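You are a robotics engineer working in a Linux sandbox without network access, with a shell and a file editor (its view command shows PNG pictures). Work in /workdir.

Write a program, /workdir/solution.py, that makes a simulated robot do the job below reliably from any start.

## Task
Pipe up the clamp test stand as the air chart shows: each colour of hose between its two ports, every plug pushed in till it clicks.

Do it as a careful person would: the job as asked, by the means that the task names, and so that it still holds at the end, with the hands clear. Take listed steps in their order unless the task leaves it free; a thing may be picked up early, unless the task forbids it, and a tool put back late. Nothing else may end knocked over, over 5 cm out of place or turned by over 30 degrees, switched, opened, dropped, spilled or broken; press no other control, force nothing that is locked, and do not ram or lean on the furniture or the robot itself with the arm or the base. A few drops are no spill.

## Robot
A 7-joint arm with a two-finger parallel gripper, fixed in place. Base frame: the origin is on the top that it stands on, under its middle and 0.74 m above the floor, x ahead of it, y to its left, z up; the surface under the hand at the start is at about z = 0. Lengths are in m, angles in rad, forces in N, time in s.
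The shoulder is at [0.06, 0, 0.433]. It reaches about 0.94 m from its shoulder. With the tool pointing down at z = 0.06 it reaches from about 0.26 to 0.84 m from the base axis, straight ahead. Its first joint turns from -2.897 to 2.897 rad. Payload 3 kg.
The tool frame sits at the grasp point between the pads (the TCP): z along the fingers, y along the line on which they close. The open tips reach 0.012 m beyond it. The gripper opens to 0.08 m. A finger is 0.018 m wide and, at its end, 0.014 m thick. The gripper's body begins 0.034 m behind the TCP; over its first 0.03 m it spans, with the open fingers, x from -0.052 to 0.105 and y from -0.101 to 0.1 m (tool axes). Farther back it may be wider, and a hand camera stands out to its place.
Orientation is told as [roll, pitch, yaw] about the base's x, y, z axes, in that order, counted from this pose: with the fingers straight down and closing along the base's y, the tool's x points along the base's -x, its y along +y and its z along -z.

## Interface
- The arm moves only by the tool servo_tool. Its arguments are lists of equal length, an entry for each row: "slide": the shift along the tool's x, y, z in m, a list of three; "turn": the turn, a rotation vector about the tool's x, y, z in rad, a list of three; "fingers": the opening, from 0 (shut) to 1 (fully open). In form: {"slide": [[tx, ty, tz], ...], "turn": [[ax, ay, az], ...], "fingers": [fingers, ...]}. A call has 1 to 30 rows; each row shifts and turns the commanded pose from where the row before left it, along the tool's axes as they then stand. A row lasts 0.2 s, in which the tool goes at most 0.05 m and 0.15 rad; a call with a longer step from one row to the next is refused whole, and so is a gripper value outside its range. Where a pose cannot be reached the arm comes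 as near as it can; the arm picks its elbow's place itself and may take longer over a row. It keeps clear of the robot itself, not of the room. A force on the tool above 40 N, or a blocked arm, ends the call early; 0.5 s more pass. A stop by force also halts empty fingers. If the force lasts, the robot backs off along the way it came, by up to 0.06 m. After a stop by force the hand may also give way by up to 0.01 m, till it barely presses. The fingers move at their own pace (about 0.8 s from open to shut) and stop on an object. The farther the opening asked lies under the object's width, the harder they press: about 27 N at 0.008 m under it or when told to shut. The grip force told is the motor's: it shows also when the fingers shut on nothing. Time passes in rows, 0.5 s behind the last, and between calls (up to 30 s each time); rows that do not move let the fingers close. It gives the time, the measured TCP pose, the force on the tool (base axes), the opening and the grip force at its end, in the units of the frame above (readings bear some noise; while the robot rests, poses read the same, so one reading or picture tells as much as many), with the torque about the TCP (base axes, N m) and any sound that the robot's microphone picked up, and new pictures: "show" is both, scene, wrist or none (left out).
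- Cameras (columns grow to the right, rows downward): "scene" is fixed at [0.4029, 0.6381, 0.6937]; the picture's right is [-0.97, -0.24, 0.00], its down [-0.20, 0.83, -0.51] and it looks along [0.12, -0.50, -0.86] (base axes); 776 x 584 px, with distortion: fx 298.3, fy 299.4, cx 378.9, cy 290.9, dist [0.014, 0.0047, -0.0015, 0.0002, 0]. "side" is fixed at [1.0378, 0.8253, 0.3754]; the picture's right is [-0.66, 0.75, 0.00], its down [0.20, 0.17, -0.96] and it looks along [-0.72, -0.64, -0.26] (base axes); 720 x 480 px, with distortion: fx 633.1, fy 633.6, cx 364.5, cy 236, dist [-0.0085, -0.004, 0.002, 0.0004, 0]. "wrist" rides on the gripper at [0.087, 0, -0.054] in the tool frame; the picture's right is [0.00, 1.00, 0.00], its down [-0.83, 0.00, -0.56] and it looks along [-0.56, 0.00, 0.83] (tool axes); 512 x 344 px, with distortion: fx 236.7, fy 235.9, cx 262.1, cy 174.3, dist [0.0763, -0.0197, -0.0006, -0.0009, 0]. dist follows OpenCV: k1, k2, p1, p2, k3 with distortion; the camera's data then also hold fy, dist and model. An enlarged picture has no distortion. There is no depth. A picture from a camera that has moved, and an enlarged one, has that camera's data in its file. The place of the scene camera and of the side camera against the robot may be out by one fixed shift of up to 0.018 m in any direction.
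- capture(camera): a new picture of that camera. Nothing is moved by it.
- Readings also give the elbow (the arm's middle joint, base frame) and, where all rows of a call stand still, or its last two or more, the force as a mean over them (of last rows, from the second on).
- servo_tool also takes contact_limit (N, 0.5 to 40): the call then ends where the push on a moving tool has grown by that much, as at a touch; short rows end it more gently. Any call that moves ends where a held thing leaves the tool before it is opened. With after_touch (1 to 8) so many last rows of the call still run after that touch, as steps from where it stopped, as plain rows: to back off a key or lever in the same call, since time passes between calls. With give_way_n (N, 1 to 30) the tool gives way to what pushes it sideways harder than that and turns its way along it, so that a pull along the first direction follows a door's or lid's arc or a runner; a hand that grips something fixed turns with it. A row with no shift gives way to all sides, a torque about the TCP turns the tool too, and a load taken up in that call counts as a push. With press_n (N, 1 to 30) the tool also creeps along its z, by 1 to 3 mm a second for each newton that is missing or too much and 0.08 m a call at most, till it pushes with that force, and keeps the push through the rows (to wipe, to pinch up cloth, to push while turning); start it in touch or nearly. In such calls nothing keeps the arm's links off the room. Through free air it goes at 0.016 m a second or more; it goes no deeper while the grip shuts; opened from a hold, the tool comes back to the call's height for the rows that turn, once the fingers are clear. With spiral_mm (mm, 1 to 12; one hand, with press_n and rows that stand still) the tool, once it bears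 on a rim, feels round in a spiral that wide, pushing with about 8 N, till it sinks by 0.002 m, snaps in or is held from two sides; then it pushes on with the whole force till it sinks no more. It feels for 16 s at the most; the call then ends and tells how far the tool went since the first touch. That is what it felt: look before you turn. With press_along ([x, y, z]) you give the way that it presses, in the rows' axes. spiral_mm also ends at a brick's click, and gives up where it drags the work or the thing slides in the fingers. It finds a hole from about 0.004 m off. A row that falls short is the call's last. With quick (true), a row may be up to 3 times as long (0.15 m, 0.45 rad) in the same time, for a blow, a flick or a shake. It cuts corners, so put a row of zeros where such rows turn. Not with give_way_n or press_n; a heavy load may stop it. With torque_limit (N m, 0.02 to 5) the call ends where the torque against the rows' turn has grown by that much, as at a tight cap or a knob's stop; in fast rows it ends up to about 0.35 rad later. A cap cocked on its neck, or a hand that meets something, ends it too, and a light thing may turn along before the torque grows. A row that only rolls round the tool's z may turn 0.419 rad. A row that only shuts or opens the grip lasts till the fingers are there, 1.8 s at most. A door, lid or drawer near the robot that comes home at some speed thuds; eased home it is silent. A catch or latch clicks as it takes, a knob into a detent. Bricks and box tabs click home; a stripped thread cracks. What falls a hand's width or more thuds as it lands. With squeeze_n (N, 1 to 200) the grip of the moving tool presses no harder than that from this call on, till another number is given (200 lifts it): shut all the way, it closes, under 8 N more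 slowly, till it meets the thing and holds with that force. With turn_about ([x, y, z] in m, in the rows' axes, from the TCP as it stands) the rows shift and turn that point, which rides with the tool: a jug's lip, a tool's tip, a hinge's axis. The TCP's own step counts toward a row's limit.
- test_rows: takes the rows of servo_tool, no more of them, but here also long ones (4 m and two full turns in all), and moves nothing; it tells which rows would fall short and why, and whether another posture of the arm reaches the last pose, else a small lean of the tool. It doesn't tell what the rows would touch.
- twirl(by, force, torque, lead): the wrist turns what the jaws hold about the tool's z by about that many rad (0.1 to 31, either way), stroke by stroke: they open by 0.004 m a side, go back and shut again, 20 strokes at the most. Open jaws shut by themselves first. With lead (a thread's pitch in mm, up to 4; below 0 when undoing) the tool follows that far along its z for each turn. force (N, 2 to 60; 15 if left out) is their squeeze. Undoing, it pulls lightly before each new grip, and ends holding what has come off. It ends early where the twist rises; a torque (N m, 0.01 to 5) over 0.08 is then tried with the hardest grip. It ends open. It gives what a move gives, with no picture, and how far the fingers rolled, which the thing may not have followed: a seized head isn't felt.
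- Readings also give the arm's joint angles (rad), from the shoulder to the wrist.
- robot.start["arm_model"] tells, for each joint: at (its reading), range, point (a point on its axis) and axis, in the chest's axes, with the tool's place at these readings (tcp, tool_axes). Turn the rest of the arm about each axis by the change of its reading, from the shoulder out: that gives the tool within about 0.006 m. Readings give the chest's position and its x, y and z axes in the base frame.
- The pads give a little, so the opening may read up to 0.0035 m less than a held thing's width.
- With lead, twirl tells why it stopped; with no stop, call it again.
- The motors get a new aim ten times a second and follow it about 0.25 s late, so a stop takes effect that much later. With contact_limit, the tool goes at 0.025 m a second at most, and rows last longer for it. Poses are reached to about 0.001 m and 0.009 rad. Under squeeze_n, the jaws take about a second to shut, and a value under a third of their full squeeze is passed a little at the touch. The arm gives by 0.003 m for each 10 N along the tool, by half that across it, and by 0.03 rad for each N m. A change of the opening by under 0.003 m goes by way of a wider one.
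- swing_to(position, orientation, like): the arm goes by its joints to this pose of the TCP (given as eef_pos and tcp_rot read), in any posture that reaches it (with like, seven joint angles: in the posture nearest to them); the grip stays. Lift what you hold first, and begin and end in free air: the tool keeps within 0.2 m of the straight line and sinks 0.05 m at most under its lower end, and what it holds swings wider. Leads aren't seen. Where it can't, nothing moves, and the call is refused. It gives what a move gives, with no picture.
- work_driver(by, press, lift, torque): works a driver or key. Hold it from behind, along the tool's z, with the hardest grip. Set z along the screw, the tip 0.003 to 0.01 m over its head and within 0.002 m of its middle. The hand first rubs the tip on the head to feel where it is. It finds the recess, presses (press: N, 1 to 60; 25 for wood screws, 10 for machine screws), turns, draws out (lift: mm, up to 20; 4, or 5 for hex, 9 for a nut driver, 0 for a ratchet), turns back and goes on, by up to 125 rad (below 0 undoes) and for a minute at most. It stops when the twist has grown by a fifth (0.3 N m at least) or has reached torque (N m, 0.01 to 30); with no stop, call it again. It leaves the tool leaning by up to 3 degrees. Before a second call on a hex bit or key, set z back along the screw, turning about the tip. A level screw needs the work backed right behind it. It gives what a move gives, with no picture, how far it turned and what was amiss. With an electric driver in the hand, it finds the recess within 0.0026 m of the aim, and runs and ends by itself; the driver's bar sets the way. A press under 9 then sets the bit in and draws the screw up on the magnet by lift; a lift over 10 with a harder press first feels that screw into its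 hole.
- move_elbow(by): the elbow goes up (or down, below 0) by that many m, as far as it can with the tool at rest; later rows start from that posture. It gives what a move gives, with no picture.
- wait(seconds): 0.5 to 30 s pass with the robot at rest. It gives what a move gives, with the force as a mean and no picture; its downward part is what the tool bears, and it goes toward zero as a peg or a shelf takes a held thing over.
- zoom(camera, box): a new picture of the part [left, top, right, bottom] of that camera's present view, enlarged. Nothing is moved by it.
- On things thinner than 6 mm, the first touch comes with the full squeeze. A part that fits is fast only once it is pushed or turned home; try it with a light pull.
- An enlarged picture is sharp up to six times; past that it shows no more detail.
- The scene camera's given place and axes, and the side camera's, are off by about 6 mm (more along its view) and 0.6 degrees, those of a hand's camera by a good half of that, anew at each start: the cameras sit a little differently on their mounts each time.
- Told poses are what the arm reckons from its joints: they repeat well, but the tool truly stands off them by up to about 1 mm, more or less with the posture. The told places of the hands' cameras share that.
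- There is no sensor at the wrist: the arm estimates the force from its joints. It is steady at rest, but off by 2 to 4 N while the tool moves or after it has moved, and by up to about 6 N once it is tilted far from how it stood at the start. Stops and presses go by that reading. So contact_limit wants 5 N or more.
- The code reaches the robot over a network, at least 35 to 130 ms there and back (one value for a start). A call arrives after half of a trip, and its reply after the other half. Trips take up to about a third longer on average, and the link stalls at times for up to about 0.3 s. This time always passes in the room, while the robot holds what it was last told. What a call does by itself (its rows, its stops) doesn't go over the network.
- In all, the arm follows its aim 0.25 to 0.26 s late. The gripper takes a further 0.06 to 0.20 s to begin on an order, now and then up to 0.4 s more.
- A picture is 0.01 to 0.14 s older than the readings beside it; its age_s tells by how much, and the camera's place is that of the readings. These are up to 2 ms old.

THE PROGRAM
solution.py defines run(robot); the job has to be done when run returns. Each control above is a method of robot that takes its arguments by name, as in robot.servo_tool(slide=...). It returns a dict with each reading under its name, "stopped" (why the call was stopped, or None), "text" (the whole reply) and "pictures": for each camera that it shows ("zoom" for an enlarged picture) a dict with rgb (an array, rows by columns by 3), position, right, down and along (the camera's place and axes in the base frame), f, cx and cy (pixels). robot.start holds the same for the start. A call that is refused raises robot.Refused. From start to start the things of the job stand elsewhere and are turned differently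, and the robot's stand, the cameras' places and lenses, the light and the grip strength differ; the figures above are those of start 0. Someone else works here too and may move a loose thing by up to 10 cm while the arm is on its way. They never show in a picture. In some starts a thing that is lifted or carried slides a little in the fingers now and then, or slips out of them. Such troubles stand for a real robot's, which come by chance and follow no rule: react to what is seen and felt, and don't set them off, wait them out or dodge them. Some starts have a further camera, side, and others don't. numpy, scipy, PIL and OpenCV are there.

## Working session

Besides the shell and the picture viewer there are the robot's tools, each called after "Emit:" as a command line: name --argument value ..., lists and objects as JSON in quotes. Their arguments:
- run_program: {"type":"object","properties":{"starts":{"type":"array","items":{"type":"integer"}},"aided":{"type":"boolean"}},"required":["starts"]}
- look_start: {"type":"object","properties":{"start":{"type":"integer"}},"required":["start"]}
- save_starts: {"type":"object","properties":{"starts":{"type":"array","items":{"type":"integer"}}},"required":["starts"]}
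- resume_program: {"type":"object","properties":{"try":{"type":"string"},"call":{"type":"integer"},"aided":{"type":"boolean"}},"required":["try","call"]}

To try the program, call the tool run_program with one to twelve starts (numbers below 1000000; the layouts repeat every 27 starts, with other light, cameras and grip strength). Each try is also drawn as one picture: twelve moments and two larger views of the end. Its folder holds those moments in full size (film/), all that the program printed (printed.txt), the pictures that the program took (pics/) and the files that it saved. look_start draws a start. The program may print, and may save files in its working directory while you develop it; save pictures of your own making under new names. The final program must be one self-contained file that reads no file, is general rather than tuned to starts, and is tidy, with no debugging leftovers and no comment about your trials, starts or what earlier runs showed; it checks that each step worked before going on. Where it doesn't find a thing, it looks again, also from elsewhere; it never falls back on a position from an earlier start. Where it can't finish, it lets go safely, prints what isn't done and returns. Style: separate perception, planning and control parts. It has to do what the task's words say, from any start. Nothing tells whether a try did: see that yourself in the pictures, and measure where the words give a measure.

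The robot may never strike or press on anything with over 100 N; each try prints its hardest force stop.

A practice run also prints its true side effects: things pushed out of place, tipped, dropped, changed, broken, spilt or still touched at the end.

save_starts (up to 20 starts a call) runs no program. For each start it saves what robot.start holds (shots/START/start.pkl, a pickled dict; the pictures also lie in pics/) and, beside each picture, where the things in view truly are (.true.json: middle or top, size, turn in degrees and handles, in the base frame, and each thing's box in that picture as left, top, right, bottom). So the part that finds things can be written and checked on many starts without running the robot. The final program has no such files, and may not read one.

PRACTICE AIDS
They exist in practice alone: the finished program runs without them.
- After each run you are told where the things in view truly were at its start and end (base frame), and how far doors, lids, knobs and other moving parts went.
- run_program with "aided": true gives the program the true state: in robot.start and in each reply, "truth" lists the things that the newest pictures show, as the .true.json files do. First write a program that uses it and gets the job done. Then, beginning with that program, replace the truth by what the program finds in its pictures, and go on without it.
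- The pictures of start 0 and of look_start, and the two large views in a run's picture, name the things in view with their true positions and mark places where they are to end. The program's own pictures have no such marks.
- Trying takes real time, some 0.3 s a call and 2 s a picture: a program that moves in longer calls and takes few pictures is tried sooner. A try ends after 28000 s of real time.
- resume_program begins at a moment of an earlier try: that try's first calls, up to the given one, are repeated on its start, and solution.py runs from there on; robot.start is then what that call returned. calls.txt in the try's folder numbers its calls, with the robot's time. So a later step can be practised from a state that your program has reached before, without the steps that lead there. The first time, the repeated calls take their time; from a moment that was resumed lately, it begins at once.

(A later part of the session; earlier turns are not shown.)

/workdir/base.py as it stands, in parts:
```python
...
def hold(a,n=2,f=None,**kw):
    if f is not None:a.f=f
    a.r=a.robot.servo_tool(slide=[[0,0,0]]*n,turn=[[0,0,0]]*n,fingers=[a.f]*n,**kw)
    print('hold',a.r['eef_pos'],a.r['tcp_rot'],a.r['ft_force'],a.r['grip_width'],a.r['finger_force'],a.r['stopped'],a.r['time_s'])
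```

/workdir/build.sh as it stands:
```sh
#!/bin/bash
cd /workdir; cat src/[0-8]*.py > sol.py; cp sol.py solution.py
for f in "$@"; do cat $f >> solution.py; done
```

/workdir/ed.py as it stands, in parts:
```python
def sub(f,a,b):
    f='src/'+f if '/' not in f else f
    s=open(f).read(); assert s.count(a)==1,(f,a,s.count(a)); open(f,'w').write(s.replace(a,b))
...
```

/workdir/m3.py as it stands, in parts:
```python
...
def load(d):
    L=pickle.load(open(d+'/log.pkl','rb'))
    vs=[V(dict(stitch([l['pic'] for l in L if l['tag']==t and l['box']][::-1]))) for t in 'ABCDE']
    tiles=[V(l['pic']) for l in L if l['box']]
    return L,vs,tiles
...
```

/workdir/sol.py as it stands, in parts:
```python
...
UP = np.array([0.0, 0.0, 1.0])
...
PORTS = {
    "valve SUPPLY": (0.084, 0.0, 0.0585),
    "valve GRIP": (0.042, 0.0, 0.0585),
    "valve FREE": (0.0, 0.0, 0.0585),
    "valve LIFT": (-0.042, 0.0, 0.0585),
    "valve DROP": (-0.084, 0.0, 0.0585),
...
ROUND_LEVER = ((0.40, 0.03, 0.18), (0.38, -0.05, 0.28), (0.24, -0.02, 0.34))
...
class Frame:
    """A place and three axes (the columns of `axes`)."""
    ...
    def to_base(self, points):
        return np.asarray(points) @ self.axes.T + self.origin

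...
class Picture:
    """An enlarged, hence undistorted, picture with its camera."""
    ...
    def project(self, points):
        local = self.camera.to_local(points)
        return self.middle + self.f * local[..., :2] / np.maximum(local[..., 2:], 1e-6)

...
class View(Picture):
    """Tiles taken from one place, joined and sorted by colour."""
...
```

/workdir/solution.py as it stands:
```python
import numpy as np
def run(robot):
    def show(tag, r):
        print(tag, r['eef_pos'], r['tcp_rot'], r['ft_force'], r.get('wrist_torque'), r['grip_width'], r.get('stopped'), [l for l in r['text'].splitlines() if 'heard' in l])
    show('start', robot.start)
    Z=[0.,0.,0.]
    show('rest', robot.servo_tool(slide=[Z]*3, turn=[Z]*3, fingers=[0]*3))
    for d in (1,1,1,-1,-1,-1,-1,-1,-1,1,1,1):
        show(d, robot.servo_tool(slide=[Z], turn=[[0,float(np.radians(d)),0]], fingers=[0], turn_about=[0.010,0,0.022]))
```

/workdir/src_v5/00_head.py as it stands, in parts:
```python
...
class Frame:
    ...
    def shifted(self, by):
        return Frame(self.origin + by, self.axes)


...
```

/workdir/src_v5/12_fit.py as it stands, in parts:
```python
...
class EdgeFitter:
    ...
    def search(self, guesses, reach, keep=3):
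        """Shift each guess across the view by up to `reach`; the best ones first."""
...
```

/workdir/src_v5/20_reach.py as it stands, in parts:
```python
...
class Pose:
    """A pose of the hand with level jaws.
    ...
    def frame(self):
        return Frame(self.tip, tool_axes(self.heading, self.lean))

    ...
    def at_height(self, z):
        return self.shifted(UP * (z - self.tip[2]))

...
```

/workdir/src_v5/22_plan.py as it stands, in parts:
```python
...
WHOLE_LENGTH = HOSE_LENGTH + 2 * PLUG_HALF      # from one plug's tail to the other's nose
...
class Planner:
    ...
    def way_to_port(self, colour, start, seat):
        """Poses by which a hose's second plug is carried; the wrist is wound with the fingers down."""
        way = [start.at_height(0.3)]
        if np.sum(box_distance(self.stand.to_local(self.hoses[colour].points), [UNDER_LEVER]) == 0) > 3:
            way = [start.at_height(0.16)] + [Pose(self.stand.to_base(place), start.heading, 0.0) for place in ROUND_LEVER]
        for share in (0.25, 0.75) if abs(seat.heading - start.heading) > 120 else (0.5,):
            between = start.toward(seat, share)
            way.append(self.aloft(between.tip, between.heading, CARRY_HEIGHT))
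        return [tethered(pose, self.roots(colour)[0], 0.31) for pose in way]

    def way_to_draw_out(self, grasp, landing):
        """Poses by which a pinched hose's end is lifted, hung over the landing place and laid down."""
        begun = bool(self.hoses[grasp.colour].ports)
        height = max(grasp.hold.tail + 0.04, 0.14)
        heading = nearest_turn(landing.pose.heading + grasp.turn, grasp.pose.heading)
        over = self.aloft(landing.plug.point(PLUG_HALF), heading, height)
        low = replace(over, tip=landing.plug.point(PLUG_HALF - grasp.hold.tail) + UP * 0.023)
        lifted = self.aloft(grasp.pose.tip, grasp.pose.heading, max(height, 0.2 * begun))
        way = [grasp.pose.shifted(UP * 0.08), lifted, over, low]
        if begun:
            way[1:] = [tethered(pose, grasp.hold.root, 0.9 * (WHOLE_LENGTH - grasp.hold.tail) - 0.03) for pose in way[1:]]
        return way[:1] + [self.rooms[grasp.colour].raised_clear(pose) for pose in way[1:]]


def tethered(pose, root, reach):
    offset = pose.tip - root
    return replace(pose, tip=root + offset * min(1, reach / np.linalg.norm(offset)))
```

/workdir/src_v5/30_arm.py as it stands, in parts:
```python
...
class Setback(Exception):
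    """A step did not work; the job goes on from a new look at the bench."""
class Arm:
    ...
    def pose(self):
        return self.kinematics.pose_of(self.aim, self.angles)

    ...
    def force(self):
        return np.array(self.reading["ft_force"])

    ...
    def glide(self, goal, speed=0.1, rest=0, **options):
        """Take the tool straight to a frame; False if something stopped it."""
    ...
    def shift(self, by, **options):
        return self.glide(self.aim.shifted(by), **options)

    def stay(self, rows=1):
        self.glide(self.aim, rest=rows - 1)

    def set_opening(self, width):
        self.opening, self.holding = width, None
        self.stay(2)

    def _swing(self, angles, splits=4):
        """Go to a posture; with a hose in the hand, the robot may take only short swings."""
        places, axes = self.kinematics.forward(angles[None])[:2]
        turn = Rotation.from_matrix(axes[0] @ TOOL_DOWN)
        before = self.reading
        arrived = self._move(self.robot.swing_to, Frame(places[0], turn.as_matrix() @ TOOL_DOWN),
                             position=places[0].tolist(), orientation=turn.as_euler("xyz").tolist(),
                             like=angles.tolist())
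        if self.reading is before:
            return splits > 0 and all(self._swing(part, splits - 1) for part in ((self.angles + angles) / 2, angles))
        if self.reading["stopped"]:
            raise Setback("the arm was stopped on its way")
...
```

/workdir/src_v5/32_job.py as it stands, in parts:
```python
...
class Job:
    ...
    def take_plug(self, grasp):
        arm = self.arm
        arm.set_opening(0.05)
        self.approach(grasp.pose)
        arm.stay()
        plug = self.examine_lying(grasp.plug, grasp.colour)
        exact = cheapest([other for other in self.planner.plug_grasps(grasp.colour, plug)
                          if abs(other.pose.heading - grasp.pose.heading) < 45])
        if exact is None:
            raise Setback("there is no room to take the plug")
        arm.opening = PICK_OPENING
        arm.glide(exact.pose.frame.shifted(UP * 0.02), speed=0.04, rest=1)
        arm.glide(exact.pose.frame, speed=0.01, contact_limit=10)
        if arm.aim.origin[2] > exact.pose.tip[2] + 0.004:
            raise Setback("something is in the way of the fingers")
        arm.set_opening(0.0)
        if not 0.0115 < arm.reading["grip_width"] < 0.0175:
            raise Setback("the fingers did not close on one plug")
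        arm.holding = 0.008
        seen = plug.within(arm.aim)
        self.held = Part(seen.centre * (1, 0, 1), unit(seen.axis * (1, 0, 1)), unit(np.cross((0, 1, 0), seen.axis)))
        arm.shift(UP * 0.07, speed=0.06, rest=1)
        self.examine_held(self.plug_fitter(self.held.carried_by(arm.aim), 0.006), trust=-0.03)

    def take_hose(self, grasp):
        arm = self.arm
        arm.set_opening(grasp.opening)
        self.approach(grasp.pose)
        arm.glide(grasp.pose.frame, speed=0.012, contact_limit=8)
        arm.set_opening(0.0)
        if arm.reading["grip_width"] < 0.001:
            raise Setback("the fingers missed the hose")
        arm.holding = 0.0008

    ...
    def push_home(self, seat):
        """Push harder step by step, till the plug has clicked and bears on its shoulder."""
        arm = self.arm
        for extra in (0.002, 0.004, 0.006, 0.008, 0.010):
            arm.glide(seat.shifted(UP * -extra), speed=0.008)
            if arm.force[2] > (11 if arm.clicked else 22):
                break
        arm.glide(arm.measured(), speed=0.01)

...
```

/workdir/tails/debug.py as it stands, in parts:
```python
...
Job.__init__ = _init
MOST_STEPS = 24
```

View /workdir/v/a.jpg

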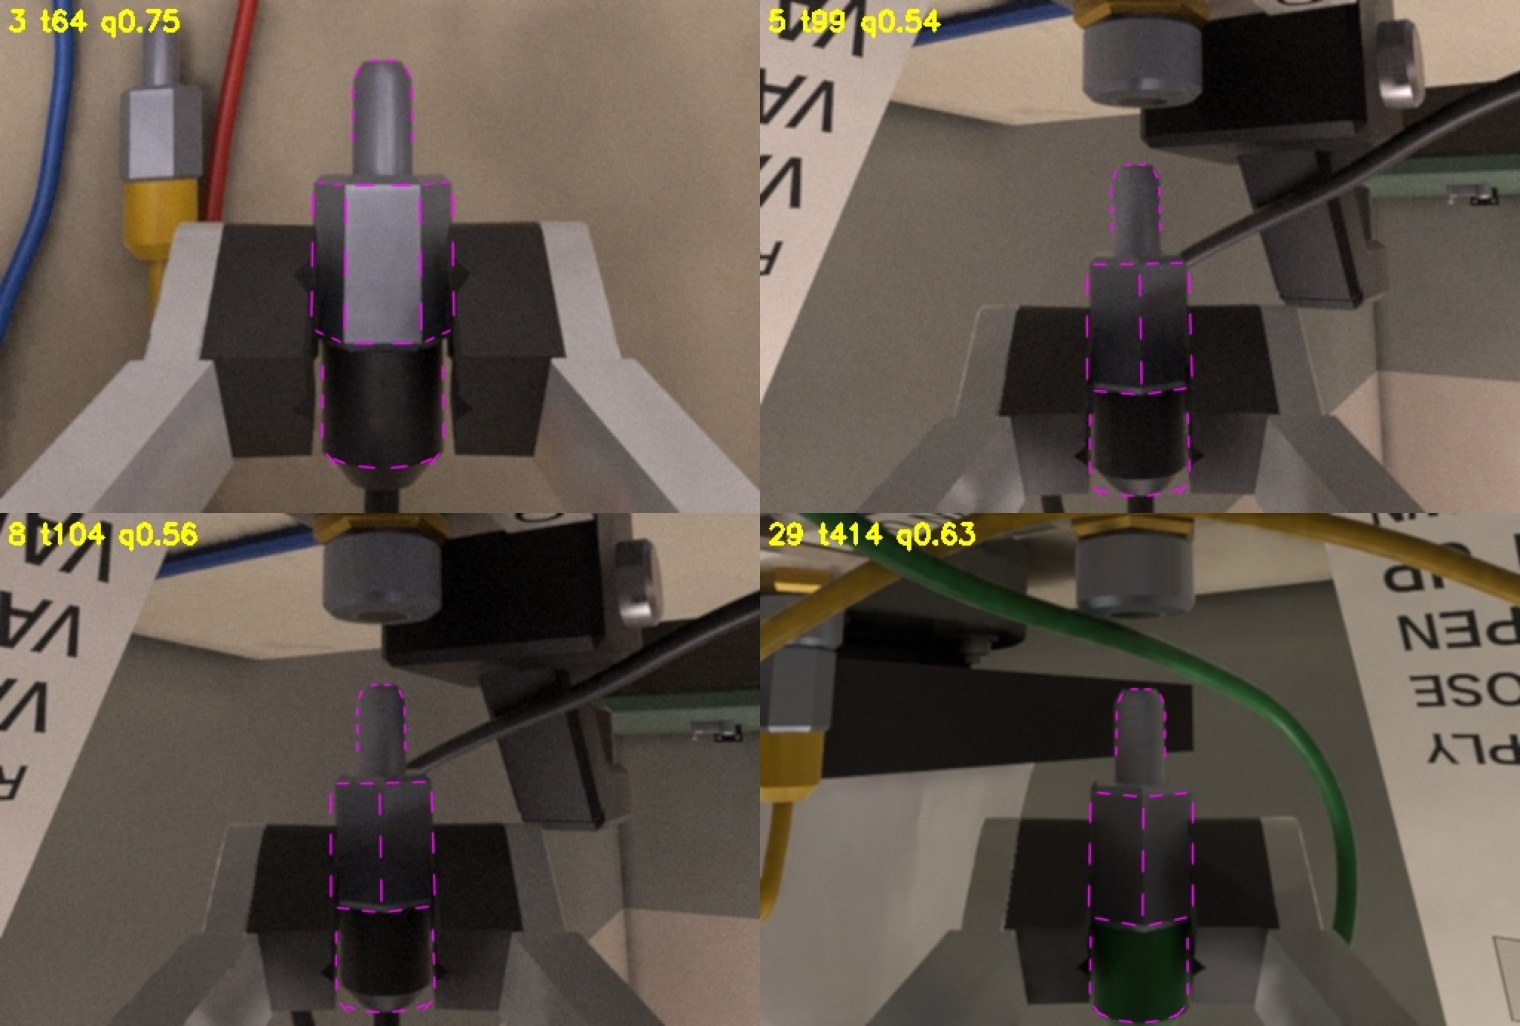

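```bash
cd /workdir && ./build.sh tails/debug.py && cat > dep.py <<'E'
import sys,re,glob,numpy as np
rows=[]
for f in sorted(sum((glob.glob('runs/%s/log.txt'%p) for p in sys.argv[1:]),[])):
    st=None;fits=[]
    for l in open(f):
        m=re.search(r' w (\S+)',l)
        if m: w=float(m[1])*1000
        g=re.search(r'next_grasp.*Grasp\((\S+) (\w+)',l)
        if g: col=g[2];fits=[];st='pick'
        m=re.search(r'fit (\d+) plug_edges q(\S+).*tool \[(.*?)\] ang (\S+)',l)
        if m:
            t=np.array(m[3].split(),float); a=np.radians(float(m[4])); nose=t+22.5*np.array([np.sin(a),0,np.cos(a)])
            fits.append((int(m[1]),float(m[2]),t@(-.707,0,.707),float(m[4]),w,nose@(-.707,0,.707),t@(.707,0,.707)))
        s=re.search(r'< sight (.*?) ([\d.]+) ->',l)
        if s and st=='pick':
            p=fits[2] if fits[2][1]>fits[1][1]-.03 else fits[1]; k,mv=fits[-2:]
            rows.append([f.split('/')[1],col,s[1].split()[-1],p,k,mv,'']);st='sight'
        elif s: st=None
        if st=='sight':
            if '< enter' in l: rows[-1][-1]+='+' if 'True' in l else '-'
            if 'snap' in l: rows[-1][-1]+='*'
def show(r):
    run,col,port,p,k,mv,o=r
    print('%s %-6s %-6s f%-3d w %.1f>%.1f q %.2f k%.2f m%.2f %s depth %+.1f nose %+.1f pitch %+.1f along %+.1f %s'%(run,col,port,mv[0],p[4],mv[4],p[1],k[1],mv[1],'M' if mv[1]>k[1]+.1 else ' ',mv[2]-p[2],mv[5]-p[5],mv[3]-p[3],mv[6]-p[6],o))
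for name,sel in (('corner',lambda r:r[3][4]>13.9 and r[5][4]>13.9),('flat',lambda r:r[3][4]<=13.9),('rolled',lambda r:r[3][4]>13.9 and r[5][4]<=13.9)):
    R=[r for r in rows if sel(r)]; D=np.array([[r[5][i]-r[3][i] for i in (2,5,3)] for r in R])
    print(name,len(R),'ok',sum(r[-1]=='+*' for r in R),'median',np.median(D,0).round(1),'sd',D.std(0).round(1))
    for r in R:
        if name=='rolled' or r[-1]!='+*' or r[5][1]>r[4][1]+.1: show(r)
E
python dep.py '021*' '020*' '019*' '018*'
```

```text
corner 209 ok 196 median [-0.4 -0.5  0.1] sd [0.8 1.2 1.9]
018_start54 black  OPEN   f5   w 14.6>14.4 q 0.84 k0.66 m0.81 M depth -1.6 nose -1.5 pitch -0.3 along +0.4 +*
018_start54 green  LIFT   f29  w 14.4>14.4 q 0.81 k0.48 m0.84 M depth -2.1 nose -2.2 pitch +0.2 along +0.4 +*
018_start54 blue   GRIP   f41  w 14.4>14.4 q 0.70 k0.58 m0.70 M depth -2.8 nose -3.4 pitch +1.8 along -0.2 +*
018_start54 red    AIR    f47  w 14.6>14.4 q 0.81 k0.53 m0.74 M depth -1.6 nose -4.3 pitch +6.8 along +0.6 +*
018_start57 black  FREE   f23  w 14.7>14.7 q 0.78 k0.63 m0.70   depth +0.7 nose +0.9 pitch -0.4 along +0.8 +
018_start57 black  FREE   f41  w 14.7>14.7 q 0.80 k0.73 m0.76   depth -0.1 nose +0.2 pitch -0.8 along -0.3 +
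018_start57 green  LIFT   f71  w 14.7>14.7 q 0.80 k0.68 m0.79 M depth +0.7 nose +0.9 pitch -0.5 along +1.0 +*
018_start57 blue   GRIP   f83  w 14.7>14.7 q 0.79 k0.66 m0.71   depth +0.6 nose +0.8 pitch -0.3 along +0.8 +
018_start57 blue   GRIP   f101 w 14.7>14.7 q 0.80 k0.65 m0.65   depth -0.1 nose +0.0 pitch -0.3 along +0.8 -
018_start57 blue   GRIP   f119 w 14.7>14.7 q 0.84 k0.69 m0.71   depth +0.4 nose +0.3 pitch +0.2 along -0.1 +
018_start82 yellow DOWN   f44  w 14.4>14.4 q 0.78 k0.50 m0.78 M depth -0.4 nose -2.4 pitch +5.1 along +1.6 +*
019_start54 yellow DOWN   f11  w 14.7>14.2 q 0.79 k0.55 m0.78 M depth -0.7 nose -0.9 pitch +0.6 along +0.1 +*
019_start82 green  LIFT   f26  w 14.4>14.4 q 0.77 k0.64 m0.79 M depth -1.6 nose -2.0 pitch +0.9 along +0.2 +*
020_start10 blue   CLOSE  f17  w 15.0>15.0 q 0.87 k0.71 m0.81 M depth -1.2 nose -1.3 pitch +0.3 along +0.1 +*
020_start10 yellow DOWN   f29  w 15.0>15.0 q 0.87 k0.63 m0.81 M depth -1.7 nose -1.9 pitch +0.6 along +1.1 +*
020_start10 yellow DROP   f35  w 15.0>15.0 q 0.80 k0.63 m0.82 M depth -1.3 nose -1.2 pitch -0.3 along +0.7 +*
020_start12 yellow DOWN   f17  w 14.5>14.5 q 0.82 k0.71 m0.82 M depth -0.9 nose -1.1 pitch +0.5 along +0.4 +*
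020_start33 green  UP     f53  w 14.8>14.8 q 0.80 k0.42 m0.69 M depth +0.6 nose +0.9 pitch -0.8 along +1.8 +*
020_start54 yellow DOWN   f17  w 14.6>14.4 q 0.82 k0.52 m0.86 M depth -1.5 nose -3.4 pitch +4.8 along +0.9 +*
020_start54 green  UP     f29  w 14.6>14.1 q 0.79 k0.51 m0.70 M depth +0.1 nose -2.4 pitch +6.4 along +1.3 +*
020_start54 green  LIFT   f35  w 14.6>14.6 q 0.80 k0.65 m0.81 M depth -1.6 nose -1.5 pitch -0.4 along +0.6 +*
020_start54 blue   GRIP   f47  w 14.7>14.7 q 0.84 k0.70 m0.80 M depth -1.0 nose -1.7 pitch +1.8 along -0.6 +*
020_start57 blue   GRIP   f50  w 14.7>14.7 q 0.79 k0.71 m0.81 M depth +0.8 nose +0.8 pitch -0.1 along +0.8 +*
020_start57 red    AIR    f56  w 14.7>14.7 q 0.75 k0.53 m0.73 M depth +0.9 nose +0.5 pitch +1.0 along +0.4 +*
020_start82 yellow DOWN   f17  w 14.4>14.4 q 0.80 k0.71 m0.81 M depth -1.0 nose -1.2 pitch +0.6 along -0.3 +*
020_start82 green  UP     f29  w 14.4>14.4 q 0.81 k0.40 m0.65 M depth +0.1 nose -2.3 pitch +6.1 along +1.8 +*
020_start82 blue   CLOSE  f41  w 14.4>14.4 q 0.84 k0.60 m0.78 M depth -0.4 nose -1.6 pitch +3.1 along +1.4 +*
020_start82 red    SUPPLY f68  w 14.4>14.2 q 0.85 k0.43 m0.77 M depth +0.5 nose -0.6 pitch +2.8 along +0.9 +*
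021_start13 black  OPEN   f5   w 14.4>14.4 q 0.79 k0.49 m0.76 M depth -0.2 nose -0.4 pitch +0.6 along +0.5 +*
021_start13 yellow DOWN   f17  w 14.4>14.4 q 0.77 k0.63 m0.75 M depth -1.3 nose -1.6 pitch +0.9 along +0.6 -
021_start14 blue   GRIP   f23  w 14.4>14.4 q 0.55 k0.60 m0.76 M depth +1.8 nose +1.5 pitch +0.8 along +1.8 +*
021_start15 black  FREE   f11  w 15.0>15.0 q 0.78 k0.67 m0.78 M depth -0.6 nose -0.2 pitch -1.1 along -0.4 +*
021_start15 blue   CLOSE  f17  w 14.7>14.7 q 0.81 k0.75 m0.78   depth -0.9 nose -1.1 pitch +0.4 along +0.6 -
021_start15 blue   CLOSE  f35  w 15.0>15.0 q 0.83 k0.60 m0.64   depth -1.6 nose -2.1 pitch +1.3 along -0.5 -
021_start16 black  FREE   f35  w 14.7>14.5 q 0.76 k0.65 m0.72   depth -1.1 nose -2.0 pitch +2.1 along +1.0 -
021_start16 green  LIFT   f92  w 14.5>14.5 q 0.76 k0.61 m0.72 M depth +0.0 nose +0.1 pitch -0.2 along +0.4 +*
021_start17 black  OPEN   f5   w 14.6>14.6 q 0.72 k0.49 m0.73 M depth -0.1 nose -1.9 pitch +4.5 along +0.8 +*
021_start17 blue   CLOSE  f17  w 14.2>14.2 q 0.77 k0.55 m0.73 M depth +0.4 nose -0.3 pitch +1.7 along +0.9 +*
021_start17 red    AIR    f29  w 14.4>14.4 q 0.51 k0.50 m0.74 M depth -0.1 nose -1.0 pitch +2.2 along +1.0 +*
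021_start18 green  LIFT   f59  w 14.6>14.6 q 0.80 k0.62 m0.76 M depth -0.8 nose -0.2 pitch -1.6 along -0.1 +*
021_start20 black  OPEN   f5   w 14.6>14.4 q 0.69 k0.36 m0.67 M depth +1.3 nose +1.3 pitch +0.0 along -0.2 +*
021_start21 black  OPEN   f5   w 15.0>14.7 q 0.79 k0.53 m0.71 M depth -1.7 nose -3.2 pitch +3.8 along +0.0 +*
021_start21 blue   CLOSE  f25  w 15.0>14.7 q 0.75 k0.70 m0.68   depth -0.7 nose -1.2 pitch +1.2 along -1.0 +
021_start21 yellow DROP   f42  w 14.7>14.3 q 0.71 k0.50 m0.75 M depth +0.4 nose +0.0 pitch +0.9 along +1.3 +*
021_start21 blue   CLOSE  f48  w 14.7>14.7 q 0.80 k0.67 m0.69   depth +0.0 nose -0.1 pitch +0.2 along +0.7 +
021_start21 blue   GRIP   f78  w 15.0>15.0 q 0.79 k0.62 m0.63   depth -0.4 nose -0.5 pitch +0.1 along -0.8 +
021_start22 black  FREE   f11  w 14.5>14.4 q 0.78 k0.66 m0.77 M depth +0.6 nose -1.5 pitch +5.3 along +1.1 +*
021_start22 green  UP     f29  w 14.5>14.4 q 0.83 k0.64 m0.78 M depth -0.5 nose -1.6 pitch +2.7 along +0.4 +*
021_start22 red    AIR    f56  w 14.7>14.5 q 0.86 k0.50 m0.79 M depth -1.5 nose -3.9 pitch +6.2 along +0.1 
021_start23 yellow DOWN   f17  w 14.4>14.0 q 0.69 k0.32 m0.64 M depth +0.1 nose -1.0 pitch +2.8 along +1.2 +*
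021_start23 yellow DROP   f24  w 14.4>14.4 q 0.66 k0.56 m0.68 M depth -0.6 nose -1.0 pitch +1.2 along -0.3 +*
021_start23 red    SUPPLY f60  w 14.4>14.4 q 0.75 k0.49 m0.71 M depth +1.7 nose +2.2 pitch -1.3 along -0.6 +*
021_start39 yellow DOWN   f17  w 14.6>14.6 q 0.80 k0.61 m0.76 M depth -1.8 nose -2.1 pitch +0.8 along -0.1 +*
021_start39 green  UP     f29  w 14.8>14.8 q 0.85 k0.62 m0.83 M depth -2.1 nose -2.6 pitch +1.3 along -0.5 +*
021_start39 blue   CLOSE  f41  w 14.6>14.6 q 0.82 k0.71 m0.83 M depth -1.4 nose -1.4 pitch -0.1 along +0.3 +*
021_start39 red    AIR    f53  w 14.6>14.6 q 0.85 k0.60 m0.83 M depth -1.8 nose -1.9 pitch +0.4 along +0.2 +*
flat 18 ok 17 median [-0.2 -0.7  0.1] sd [1.  1.  1.4]
018_start82 black  FREE   f11  w 13.9>12.7 q 0.63 k0.30 m0.73 M depth +2.1 nose +1.8 pitch +0.7 along +2.2 +*
019_start54 yellow DROP   f17  w 13.0>13.0 q 0.75 k0.54 m0.71 M depth -1.1 nose -1.1 pitch -0.2 along +0.6 +*
020_start57 black  FREE   f11  w 12.9>12.9 q 0.51 k0.57 m0.63   depth +0.3 nose -0.4 pitch +1.9 along +0.6 -
021_start13 black  FREE   f11  w 12.6>12.6 q 0.78 k0.46 m0.62 M depth +0.1 nose -0.9 pitch +2.5 along +1.2 +*
021_start21 black  FREE   f19  w 13.2>13.2 q 0.77 k0.52 m0.68 M depth -0.0 nose -0.9 pitch +2.2 along -0.3 +*
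rolled 23 ok 14 median [-0.4 -0.9  1.6] sd [1.5 2.6 5.8]
018_start33 black  FREE   f11  w 14.4>12.9 q 0.75 k0.36 m0.43   depth -1.4 nose +6.6 pitch -20.6 along +7.8 +
018_start54 green  UP     f23  w 14.7>13.0 q 0.82 k0.55 m0.67 M depth -1.3 nose -2.6 pitch +3.3 along +1.3 +*
018_start54 red    SUPPLY f53  w 14.4>12.6 q 0.84 k0.44 m0.64 M depth +0.0 nose -3.0 pitch +7.9 along +0.7 +*
018_start82 red    SUPPLY f35  w 14.4>12.7 q 0.84 k0.33 m0.59 M depth +0.3 nose +0.4 pitch -0.3 along +2.3 -
018_start82 green  UP     f56  w 14.4>13.0 q 0.84 k0.37 m0.68 M depth +0.5 nose -0.6 pitch +2.8 along +1.2 +*
018_start82 green  LIFT   f62  w 14.4>12.5 q 0.82 k0.37 m0.56 M depth +1.1 nose +3.6 pitch -6.4 along +2.1 +*
019_start54 green  LIFT   f29  w 14.7>13.0 q 0.80 k0.52 m0.71 M depth -0.9 nose -2.3 pitch +3.6 along +0.4 +*
019_start82 yellow DROP   f5   w 14.4>12.5 q 0.84 k0.31 m0.52 M depth -1.1 nose -1.7 pitch +1.4 along +4.4 -
020_start54 black  OPEN   f5   w 14.4>12.6 q 0.82 k0.39 m0.74 M depth +0.6 nose -3.3 pitch +10.3 along +1.8 +*
020_start54 black  FREE   f11  w 14.6>12.6 q 0.80 k0.54 m0.69 M depth +1.5 nose -0.9 pitch +6.2 along +1.8 +*
020_start82 black  OPEN   f5   w 14.4>13.2 q 0.83 k0.46 m0.68 M depth +1.1 nose +0.2 pitch +2.4 along +1.4 +*
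020_start82 red    AIR    f53  w 14.4>12.5 q 0.83 k0.33 m0.59 M depth -1.6 nose -0.1 pitch -3.6 along +1.4 -
021_start16 black  OPEN   f5   w 14.5>12.6 q 0.75 k0.32 m0.54 M depth -2.1 nose -1.5 pitch -1.3 along +1.2 -
021_start16 black  OPEN   f23  w 14.5>12.6 q 0.75 k0.32 m0.61 M depth +4.6 nose +4.9 pitch -0.9 along +0.2 +
021_start16 red    AIR    f71  w 14.5>12.6 q 0.79 k0.54 m0.63   depth -0.7 nose -0.7 pitch -0.1 along +1.7 -
021_start17 blue   GRIP   f23  w 14.0>13.0 q 0.78 k0.50 m0.65 M depth -0.1 nose -0.3 pitch +0.7 along +0.4 +*
021_start17 green  UP     f53  w 14.6>13.7 q 0.72 k0.47 m0.65 M depth +1.6 nose +2.0 pitch -1.2 along +0.8 +*
021_start20 green  UP     f29  w 14.6>13.0 q 0.75 k0.40 m0.63 M depth -2.3 nose -3.6 pitch +3.3 along +0.1 +
021_start22 black  OPEN   f5   w 14.7>13.0 q 0.84 k0.50 m0.73 M depth +0.4 nose -0.6 pitch +2.5 along -0.2 +*
021_start22 green  LIFT   f35  w 14.1>12.6 q 0.82 k0.46 m0.63 M depth -2.4 nose -4.0 pitch +4.1 along +1.6 -
021_start22 red    AIR    f62  w 14.7>12.9 q 0.88 k0.44 m0.66 M depth -0.4 nose -1.1 pitch +1.6 along -0.7 +*
021_start23 green  UP     f30  w 14.8>13.0 q 0.74 k0.50 m0.62 M depth -0.5 nose -1.9 pitch +3.5 along +0.6 +*
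021_start23 red    AIR    f54  w 14.4>13.0 q 0.78 k0.36 m0.67 M depth -0.8 nose -1.3 pitch +1.4 along +0.6 +*
```

```bash
cd /workdir && ls runs/021_start20/s*.pkl | tail -1 && cat ld.py && cat > crop.py <<'E'
import sys,pickle,glob,cv2,numpy as np
from sol import *
run,n,port=sys.argv[1],sys.argv[2].split(','),sys.argv[3]
rows=[]
for k in n:
    d=pickle.load(open('runs/%s/s%02d.pkl'%(run,int(k)),'rb')); st=Frame(**d['stand']); row=[]
    for t in d['tiles']:
        v=View([Picture(dict(p,rgb=cv2.imdecode(p['rgb'],1)),d['mount']) for p in t],d['cast'])
        u=np.int32(v.project(st.to_base(PORTS[port])+UP*.01)); r=110
        im=np.pad(v.rgb,((r,r),(r,r),(0,0)))[u[1]:u[1]+2*r,u[0]:u[0]+2*r,::-1]
        row.append(cv2.resize(im,(500,500),interpolation=cv2.INTER_CUBIC))
    rows.append(np.hstack(row))
cv2.imwrite('v/a.jpg',np.vstack(rows))
E
python crop.py 021_start20 6,14 'pin unit UP'
```

```text
runs/021_start20/s14.pkl
from sol import *
import pickle,glob,sys,time
np.set_printoptions(precision=2,suppress=True,linewidth=220)
def pic(d,mount):
    d=dict(d);d['rgb']=cv2.imdecode(d['rgb'],1);return Picture(d,mount)
def fit(f):
    d=pickle.load(open(f,'rb'));d['p']=pic(d['pic'],d['mount']);d['part']=Part(**d['part']);d['guess']=Part(**d['guess']);d['aim']=Frame(**d['aim']);return d
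def survey(f):
    d=pickle.load(open(f,'rb'));d['stand']=Frame(**d['stand']);d['views']=[View([pic(t,d['mount']) for t in T],d['cast']) for T in d['tiles']];return d
PIP=dict(red=['valve SUPPLY','regulator AIR'],blue=['valve GRIP','clamp CLOSE'],black=['valve FREE','clamp OPEN'],green=['valve LIFT','pin unit UP'],yellow=['valve DROP','pin unit DOWN'])
def planner(run,n):
    K=Kinematics(pickle.load(open('shots/0/start.pkl','rb')))
    d=survey('runs/%s/s%02d.pkl'%(run,n));K.stand=d['stand'];F=HoseFinder(d['stand'],PIP)
    F.dark_marks=[(v,cv2.dilate(v.masks['black'],disc(4))) for v in survey('runs/%s/s01.pkl'%run)['views']]
    return Planner(K,d['stand'],PIP,F.find(d['views'],d['latched']))
def gs(g): return g and '%.1f %s %s h%.0f l%.0f %s tail %.2f turn %.0f'%(g.cost,g.colour,g.pose.tip.round(3).tolist(),g.pose.heading,g.pose.lean,'plug' if g.plug else 'pinch',g.hold.tail if g.hold else 0,g.turn)[ WARN:0@2.975] global loadsave.cpp:1063 imwrite_ Unsupported depth image for selected encoder is fallbacked to CV_8U.
```

View /workdir/v/a.jpg

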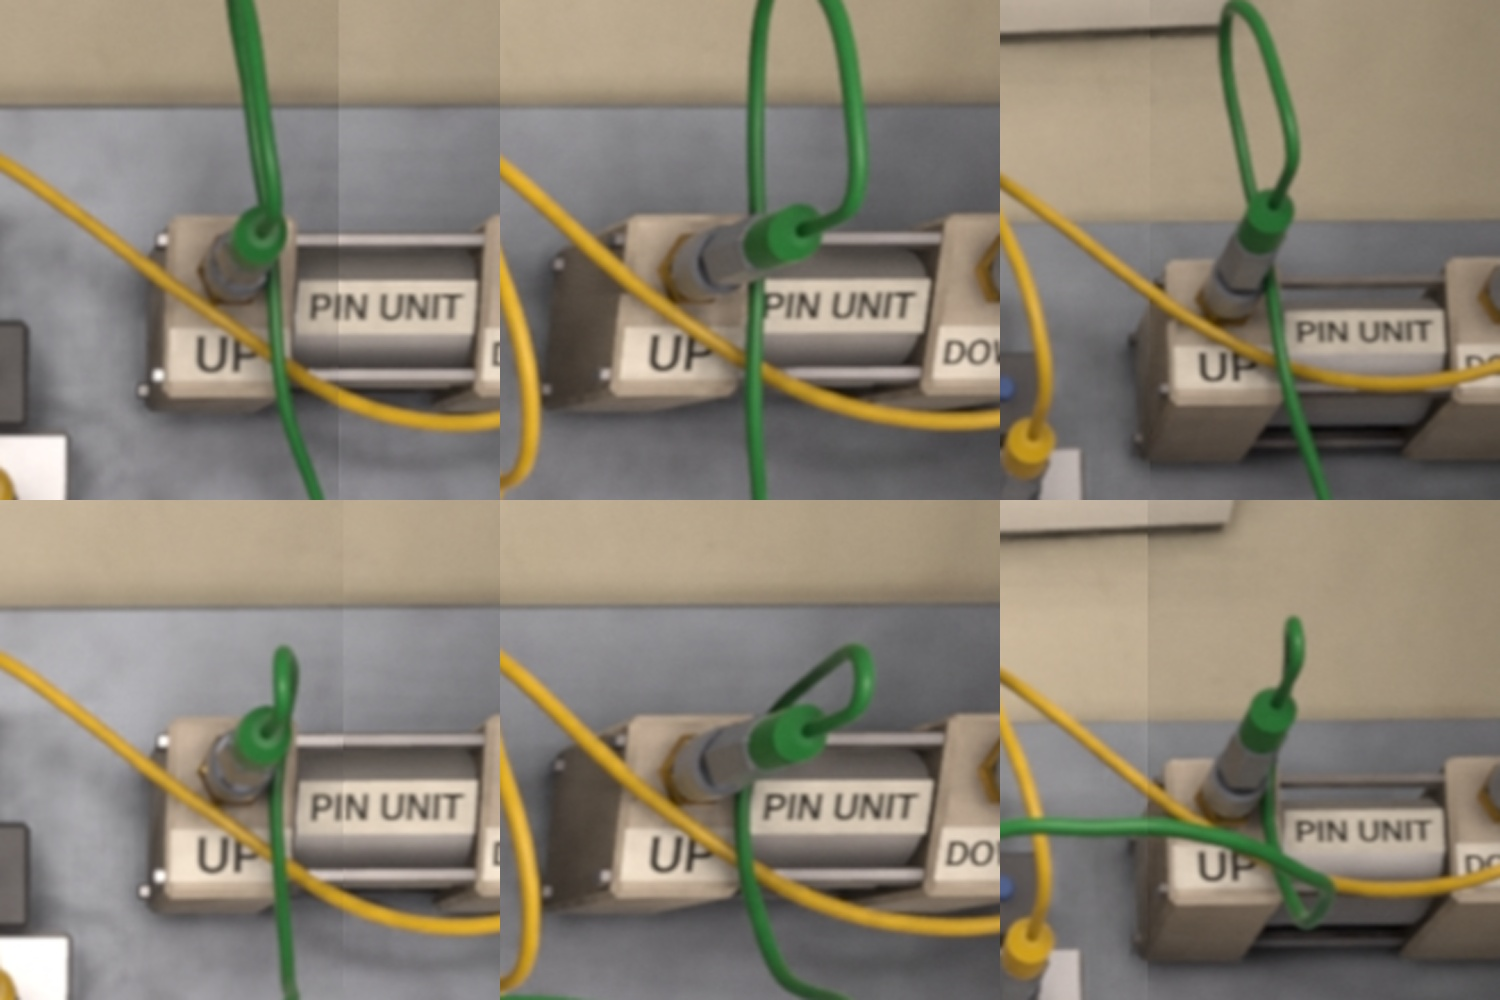

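```bash
cd /workdir && cat ed.py && cat > e2.py <<'E'
from ed import *
A='src/30_arm.py'; J='src/32_job.py'
sub(A,'''    def stay(self, rows=1):
        self.glide(self.aim, rest=rows - 1)

    def set_opening(self, width):
        self.opening, self.holding = width, None
        self.stay(2)
''','''    def stay(self, rows=1):
        return self.glide(self.aim, rest=rows - 1)

    def set_opening(self, width):
        self.opening, self.holding = width, None
        return self.stay(2)

    def grip(self, frame):
        """Lower the fingers gently, ease off if they touch, and shut them; gives the width that they hold."""
        before = self.force[2]
        if not self.glide(frame, speed=0.01, contact_limit=10) or self.force[2] > before + 3:
            self.shift(UP * 0.0007)
        if self.aim.origin[2] > frame.origin[2] + 0.005:
            raise Setback("something is in the way of the fingers")
        if not self.set_opening(0.0):
            self.shift(UP * 0.001, rest=3)
        return self.reading["grip_width"]
''')
sub(J,'''        arm.glide(exact.pose.frame, speed=0.01, contact_limit=10)
        if arm.aim.origin[2] > exact.pose.tip[2] + 0.004:
            raise Setback("something is in the way of the fingers")
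        arm.set_opening(0.0)
        if not 0.0115 < arm.reading["grip_width"] < 0.0175:
''','''        if not 0.0115 < arm.grip(exact.pose.frame) < 0.0175:
''')
sub(J,'''        arm.glide(grasp.pose.frame, speed=0.012, contact_limit=8)
        arm.set_opening(0.0)
        if arm.reading["grip_width"] < 0.001:
''','''        if arm.grip(grasp.pose.frame) < 0.001:
''')
sub(J,'''        for extra in (0.002, 0.004, 0.006, 0.008, 0.010):
            arm.glide(seat.shifted(UP * -extra), speed=0.008)
            if arm.force[2] > (11 if arm.clicked else 22):
                break
''','''        for step in range(1, 7):
            had_clicked = arm.clicked
            arm.glide(seat.shifted(UP * -0.002 * step), speed=0.008)
            if (had_clicked and arm.force[2] > 11) or (not arm.clicked and arm.force[2] > 22):
                break
''')
E
python e2.py && ./build.sh && awk 'length>120{print FILENAME": "FNR": "length}' src/*.py; python -m pyflakes solution.py 2>&1 | head; python - <<'E'
import ast,re,collections
s=open('/workdir/solution.py').read(); t=ast.parse(s)
names=[n.name for n in ast.walk(t) if isinstance(n,(ast.FunctionDef,ast.ClassDef))]
names+=[x.id for n in t.body if isinstance(n,ast.Assign) for tt in n.targets for x in ast.walk(tt) if isinstance(x,ast.Name)]
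names+=[a.asname or a.name for n in t.body if isinstance(n,(ast.Import,ast.ImportFrom)) for a in n.names]
print([n for n in names if len(re.findall(r'\b%s\b'%n,s))<2])
for f in ast.walk(t):
    if isinstance(f,ast.FunctionDef):
        st={x.id for x in ast.walk(f) if isinstance(x,ast.Name) and isinstance(x.ctx,ast.Store)}|{a.arg for a in f.args.args}
        ld={x.id for x in ast.walk(f) if isinstance(x,ast.Name) and isinstance(x.ctx,ast.Load)}
        if st-ld-{'_','self'}: print(f.name,st-ld-{'_','self'})
E
```

```text
def sub(f,a,b):
    f='src/'+f if '/' not in f else f
    s=open(f).read(); assert s.count(a)==1,(f,a,s.count(a)); open(f,'w').write(s.replace(a,b))
def between(f,a,b,new):
    f='src/'+f if '/' not in f else f
    s=open(f).read(); i=s.index(a); j=s.index(b,i) if b else len(s); open(f,'w').write(s[:i]+new+s[j:])
src/22_plan.py: 408: 122
src/22_plan.py: 424: 122
python3.13: No module named pyflakes
[]
```

```bash
cd /workdir && cat > e3.py <<'E'
from ed import *
P='src/22_plan.py'
sub(P,'''            way = [start.at_height(0.16)] + [Pose(self.stand.to_base(place), start.heading, 0.0) for place in ROUND_LEVER]
''','''            way = [start.at_height(0.16)] + [Pose(tip, start.heading, 0.0) for tip in self.stand.to_base(ROUND_LEVER)]
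''')
sub(P,'''            way[1:] = [tethered(pose, grasp.hold.root, 0.9 * (WHOLE_LENGTH - grasp.hold.tail) - 0.03) for pose in way[1:]]
''','''            reach = 0.9 * (WHOLE_LENGTH - grasp.hold.tail) - 0.03
            way[1:] = [tethered(pose, grasp.hold.root, reach) for pose in way[1:]]
''')
E
python e3.py && ./build.sh && awk 'length>120{print FILENAME": "FNR": "length}' src/*.py; grep -n "def grip" -A11 solution.py; grep -n "def push_home" -A10 solution.py; python -c "import solution"
```

```text
1423:    def grip(self, frame):
1424-        """Lower the fingers gently, ease off if they touch, and shut them; gives the width that they hold."""
1425-        before = self.force[2]
1426-        if not self.glide(frame, speed=0.01, contact_limit=10) or self.force[2] > before + 3:
1427-            self.shift(UP * 0.0007)
1428-        if self.aim.origin[2] > frame.origin[2] + 0.005:
1429-            raise Setback("something is in the way of the fingers")
1430-        if not self.set_opening(0.0):
1431-            self.shift(UP * 0.001, rest=3)
1432-        return self.reading["grip_width"]
1433-
1434-    def _swing(self, angles, splits=4):
1676:    def push_home(self, seat):
1677-        """Push harder step by step, till the plug has clicked and bears on its shoulder."""
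1678-        arm = self.arm
1679-        for step in range(1, 7):
1680-            had_clicked = arm.clicked
1681-            arm.glide(seat.shifted(UP * -0.002 * step), speed=0.008)
1682-            if (had_clicked and arm.force[2] > 11) or (not arm.clicked and arm.force[2] > 22):
1683-                break
1684-        arm.glide(arm.measured(), speed=0.01)
1685-
1686-    def plug_in(self, grasp):
```

```bash
cd /workdir && cp -r src src_v6 && sed -i 's/^MOST_STEPS = 24/MOST_STEPS = 28/' tails/debug.py && ./build.sh tails/debug.py && python -c "import solution" && echo ok
```

```text
ok
```

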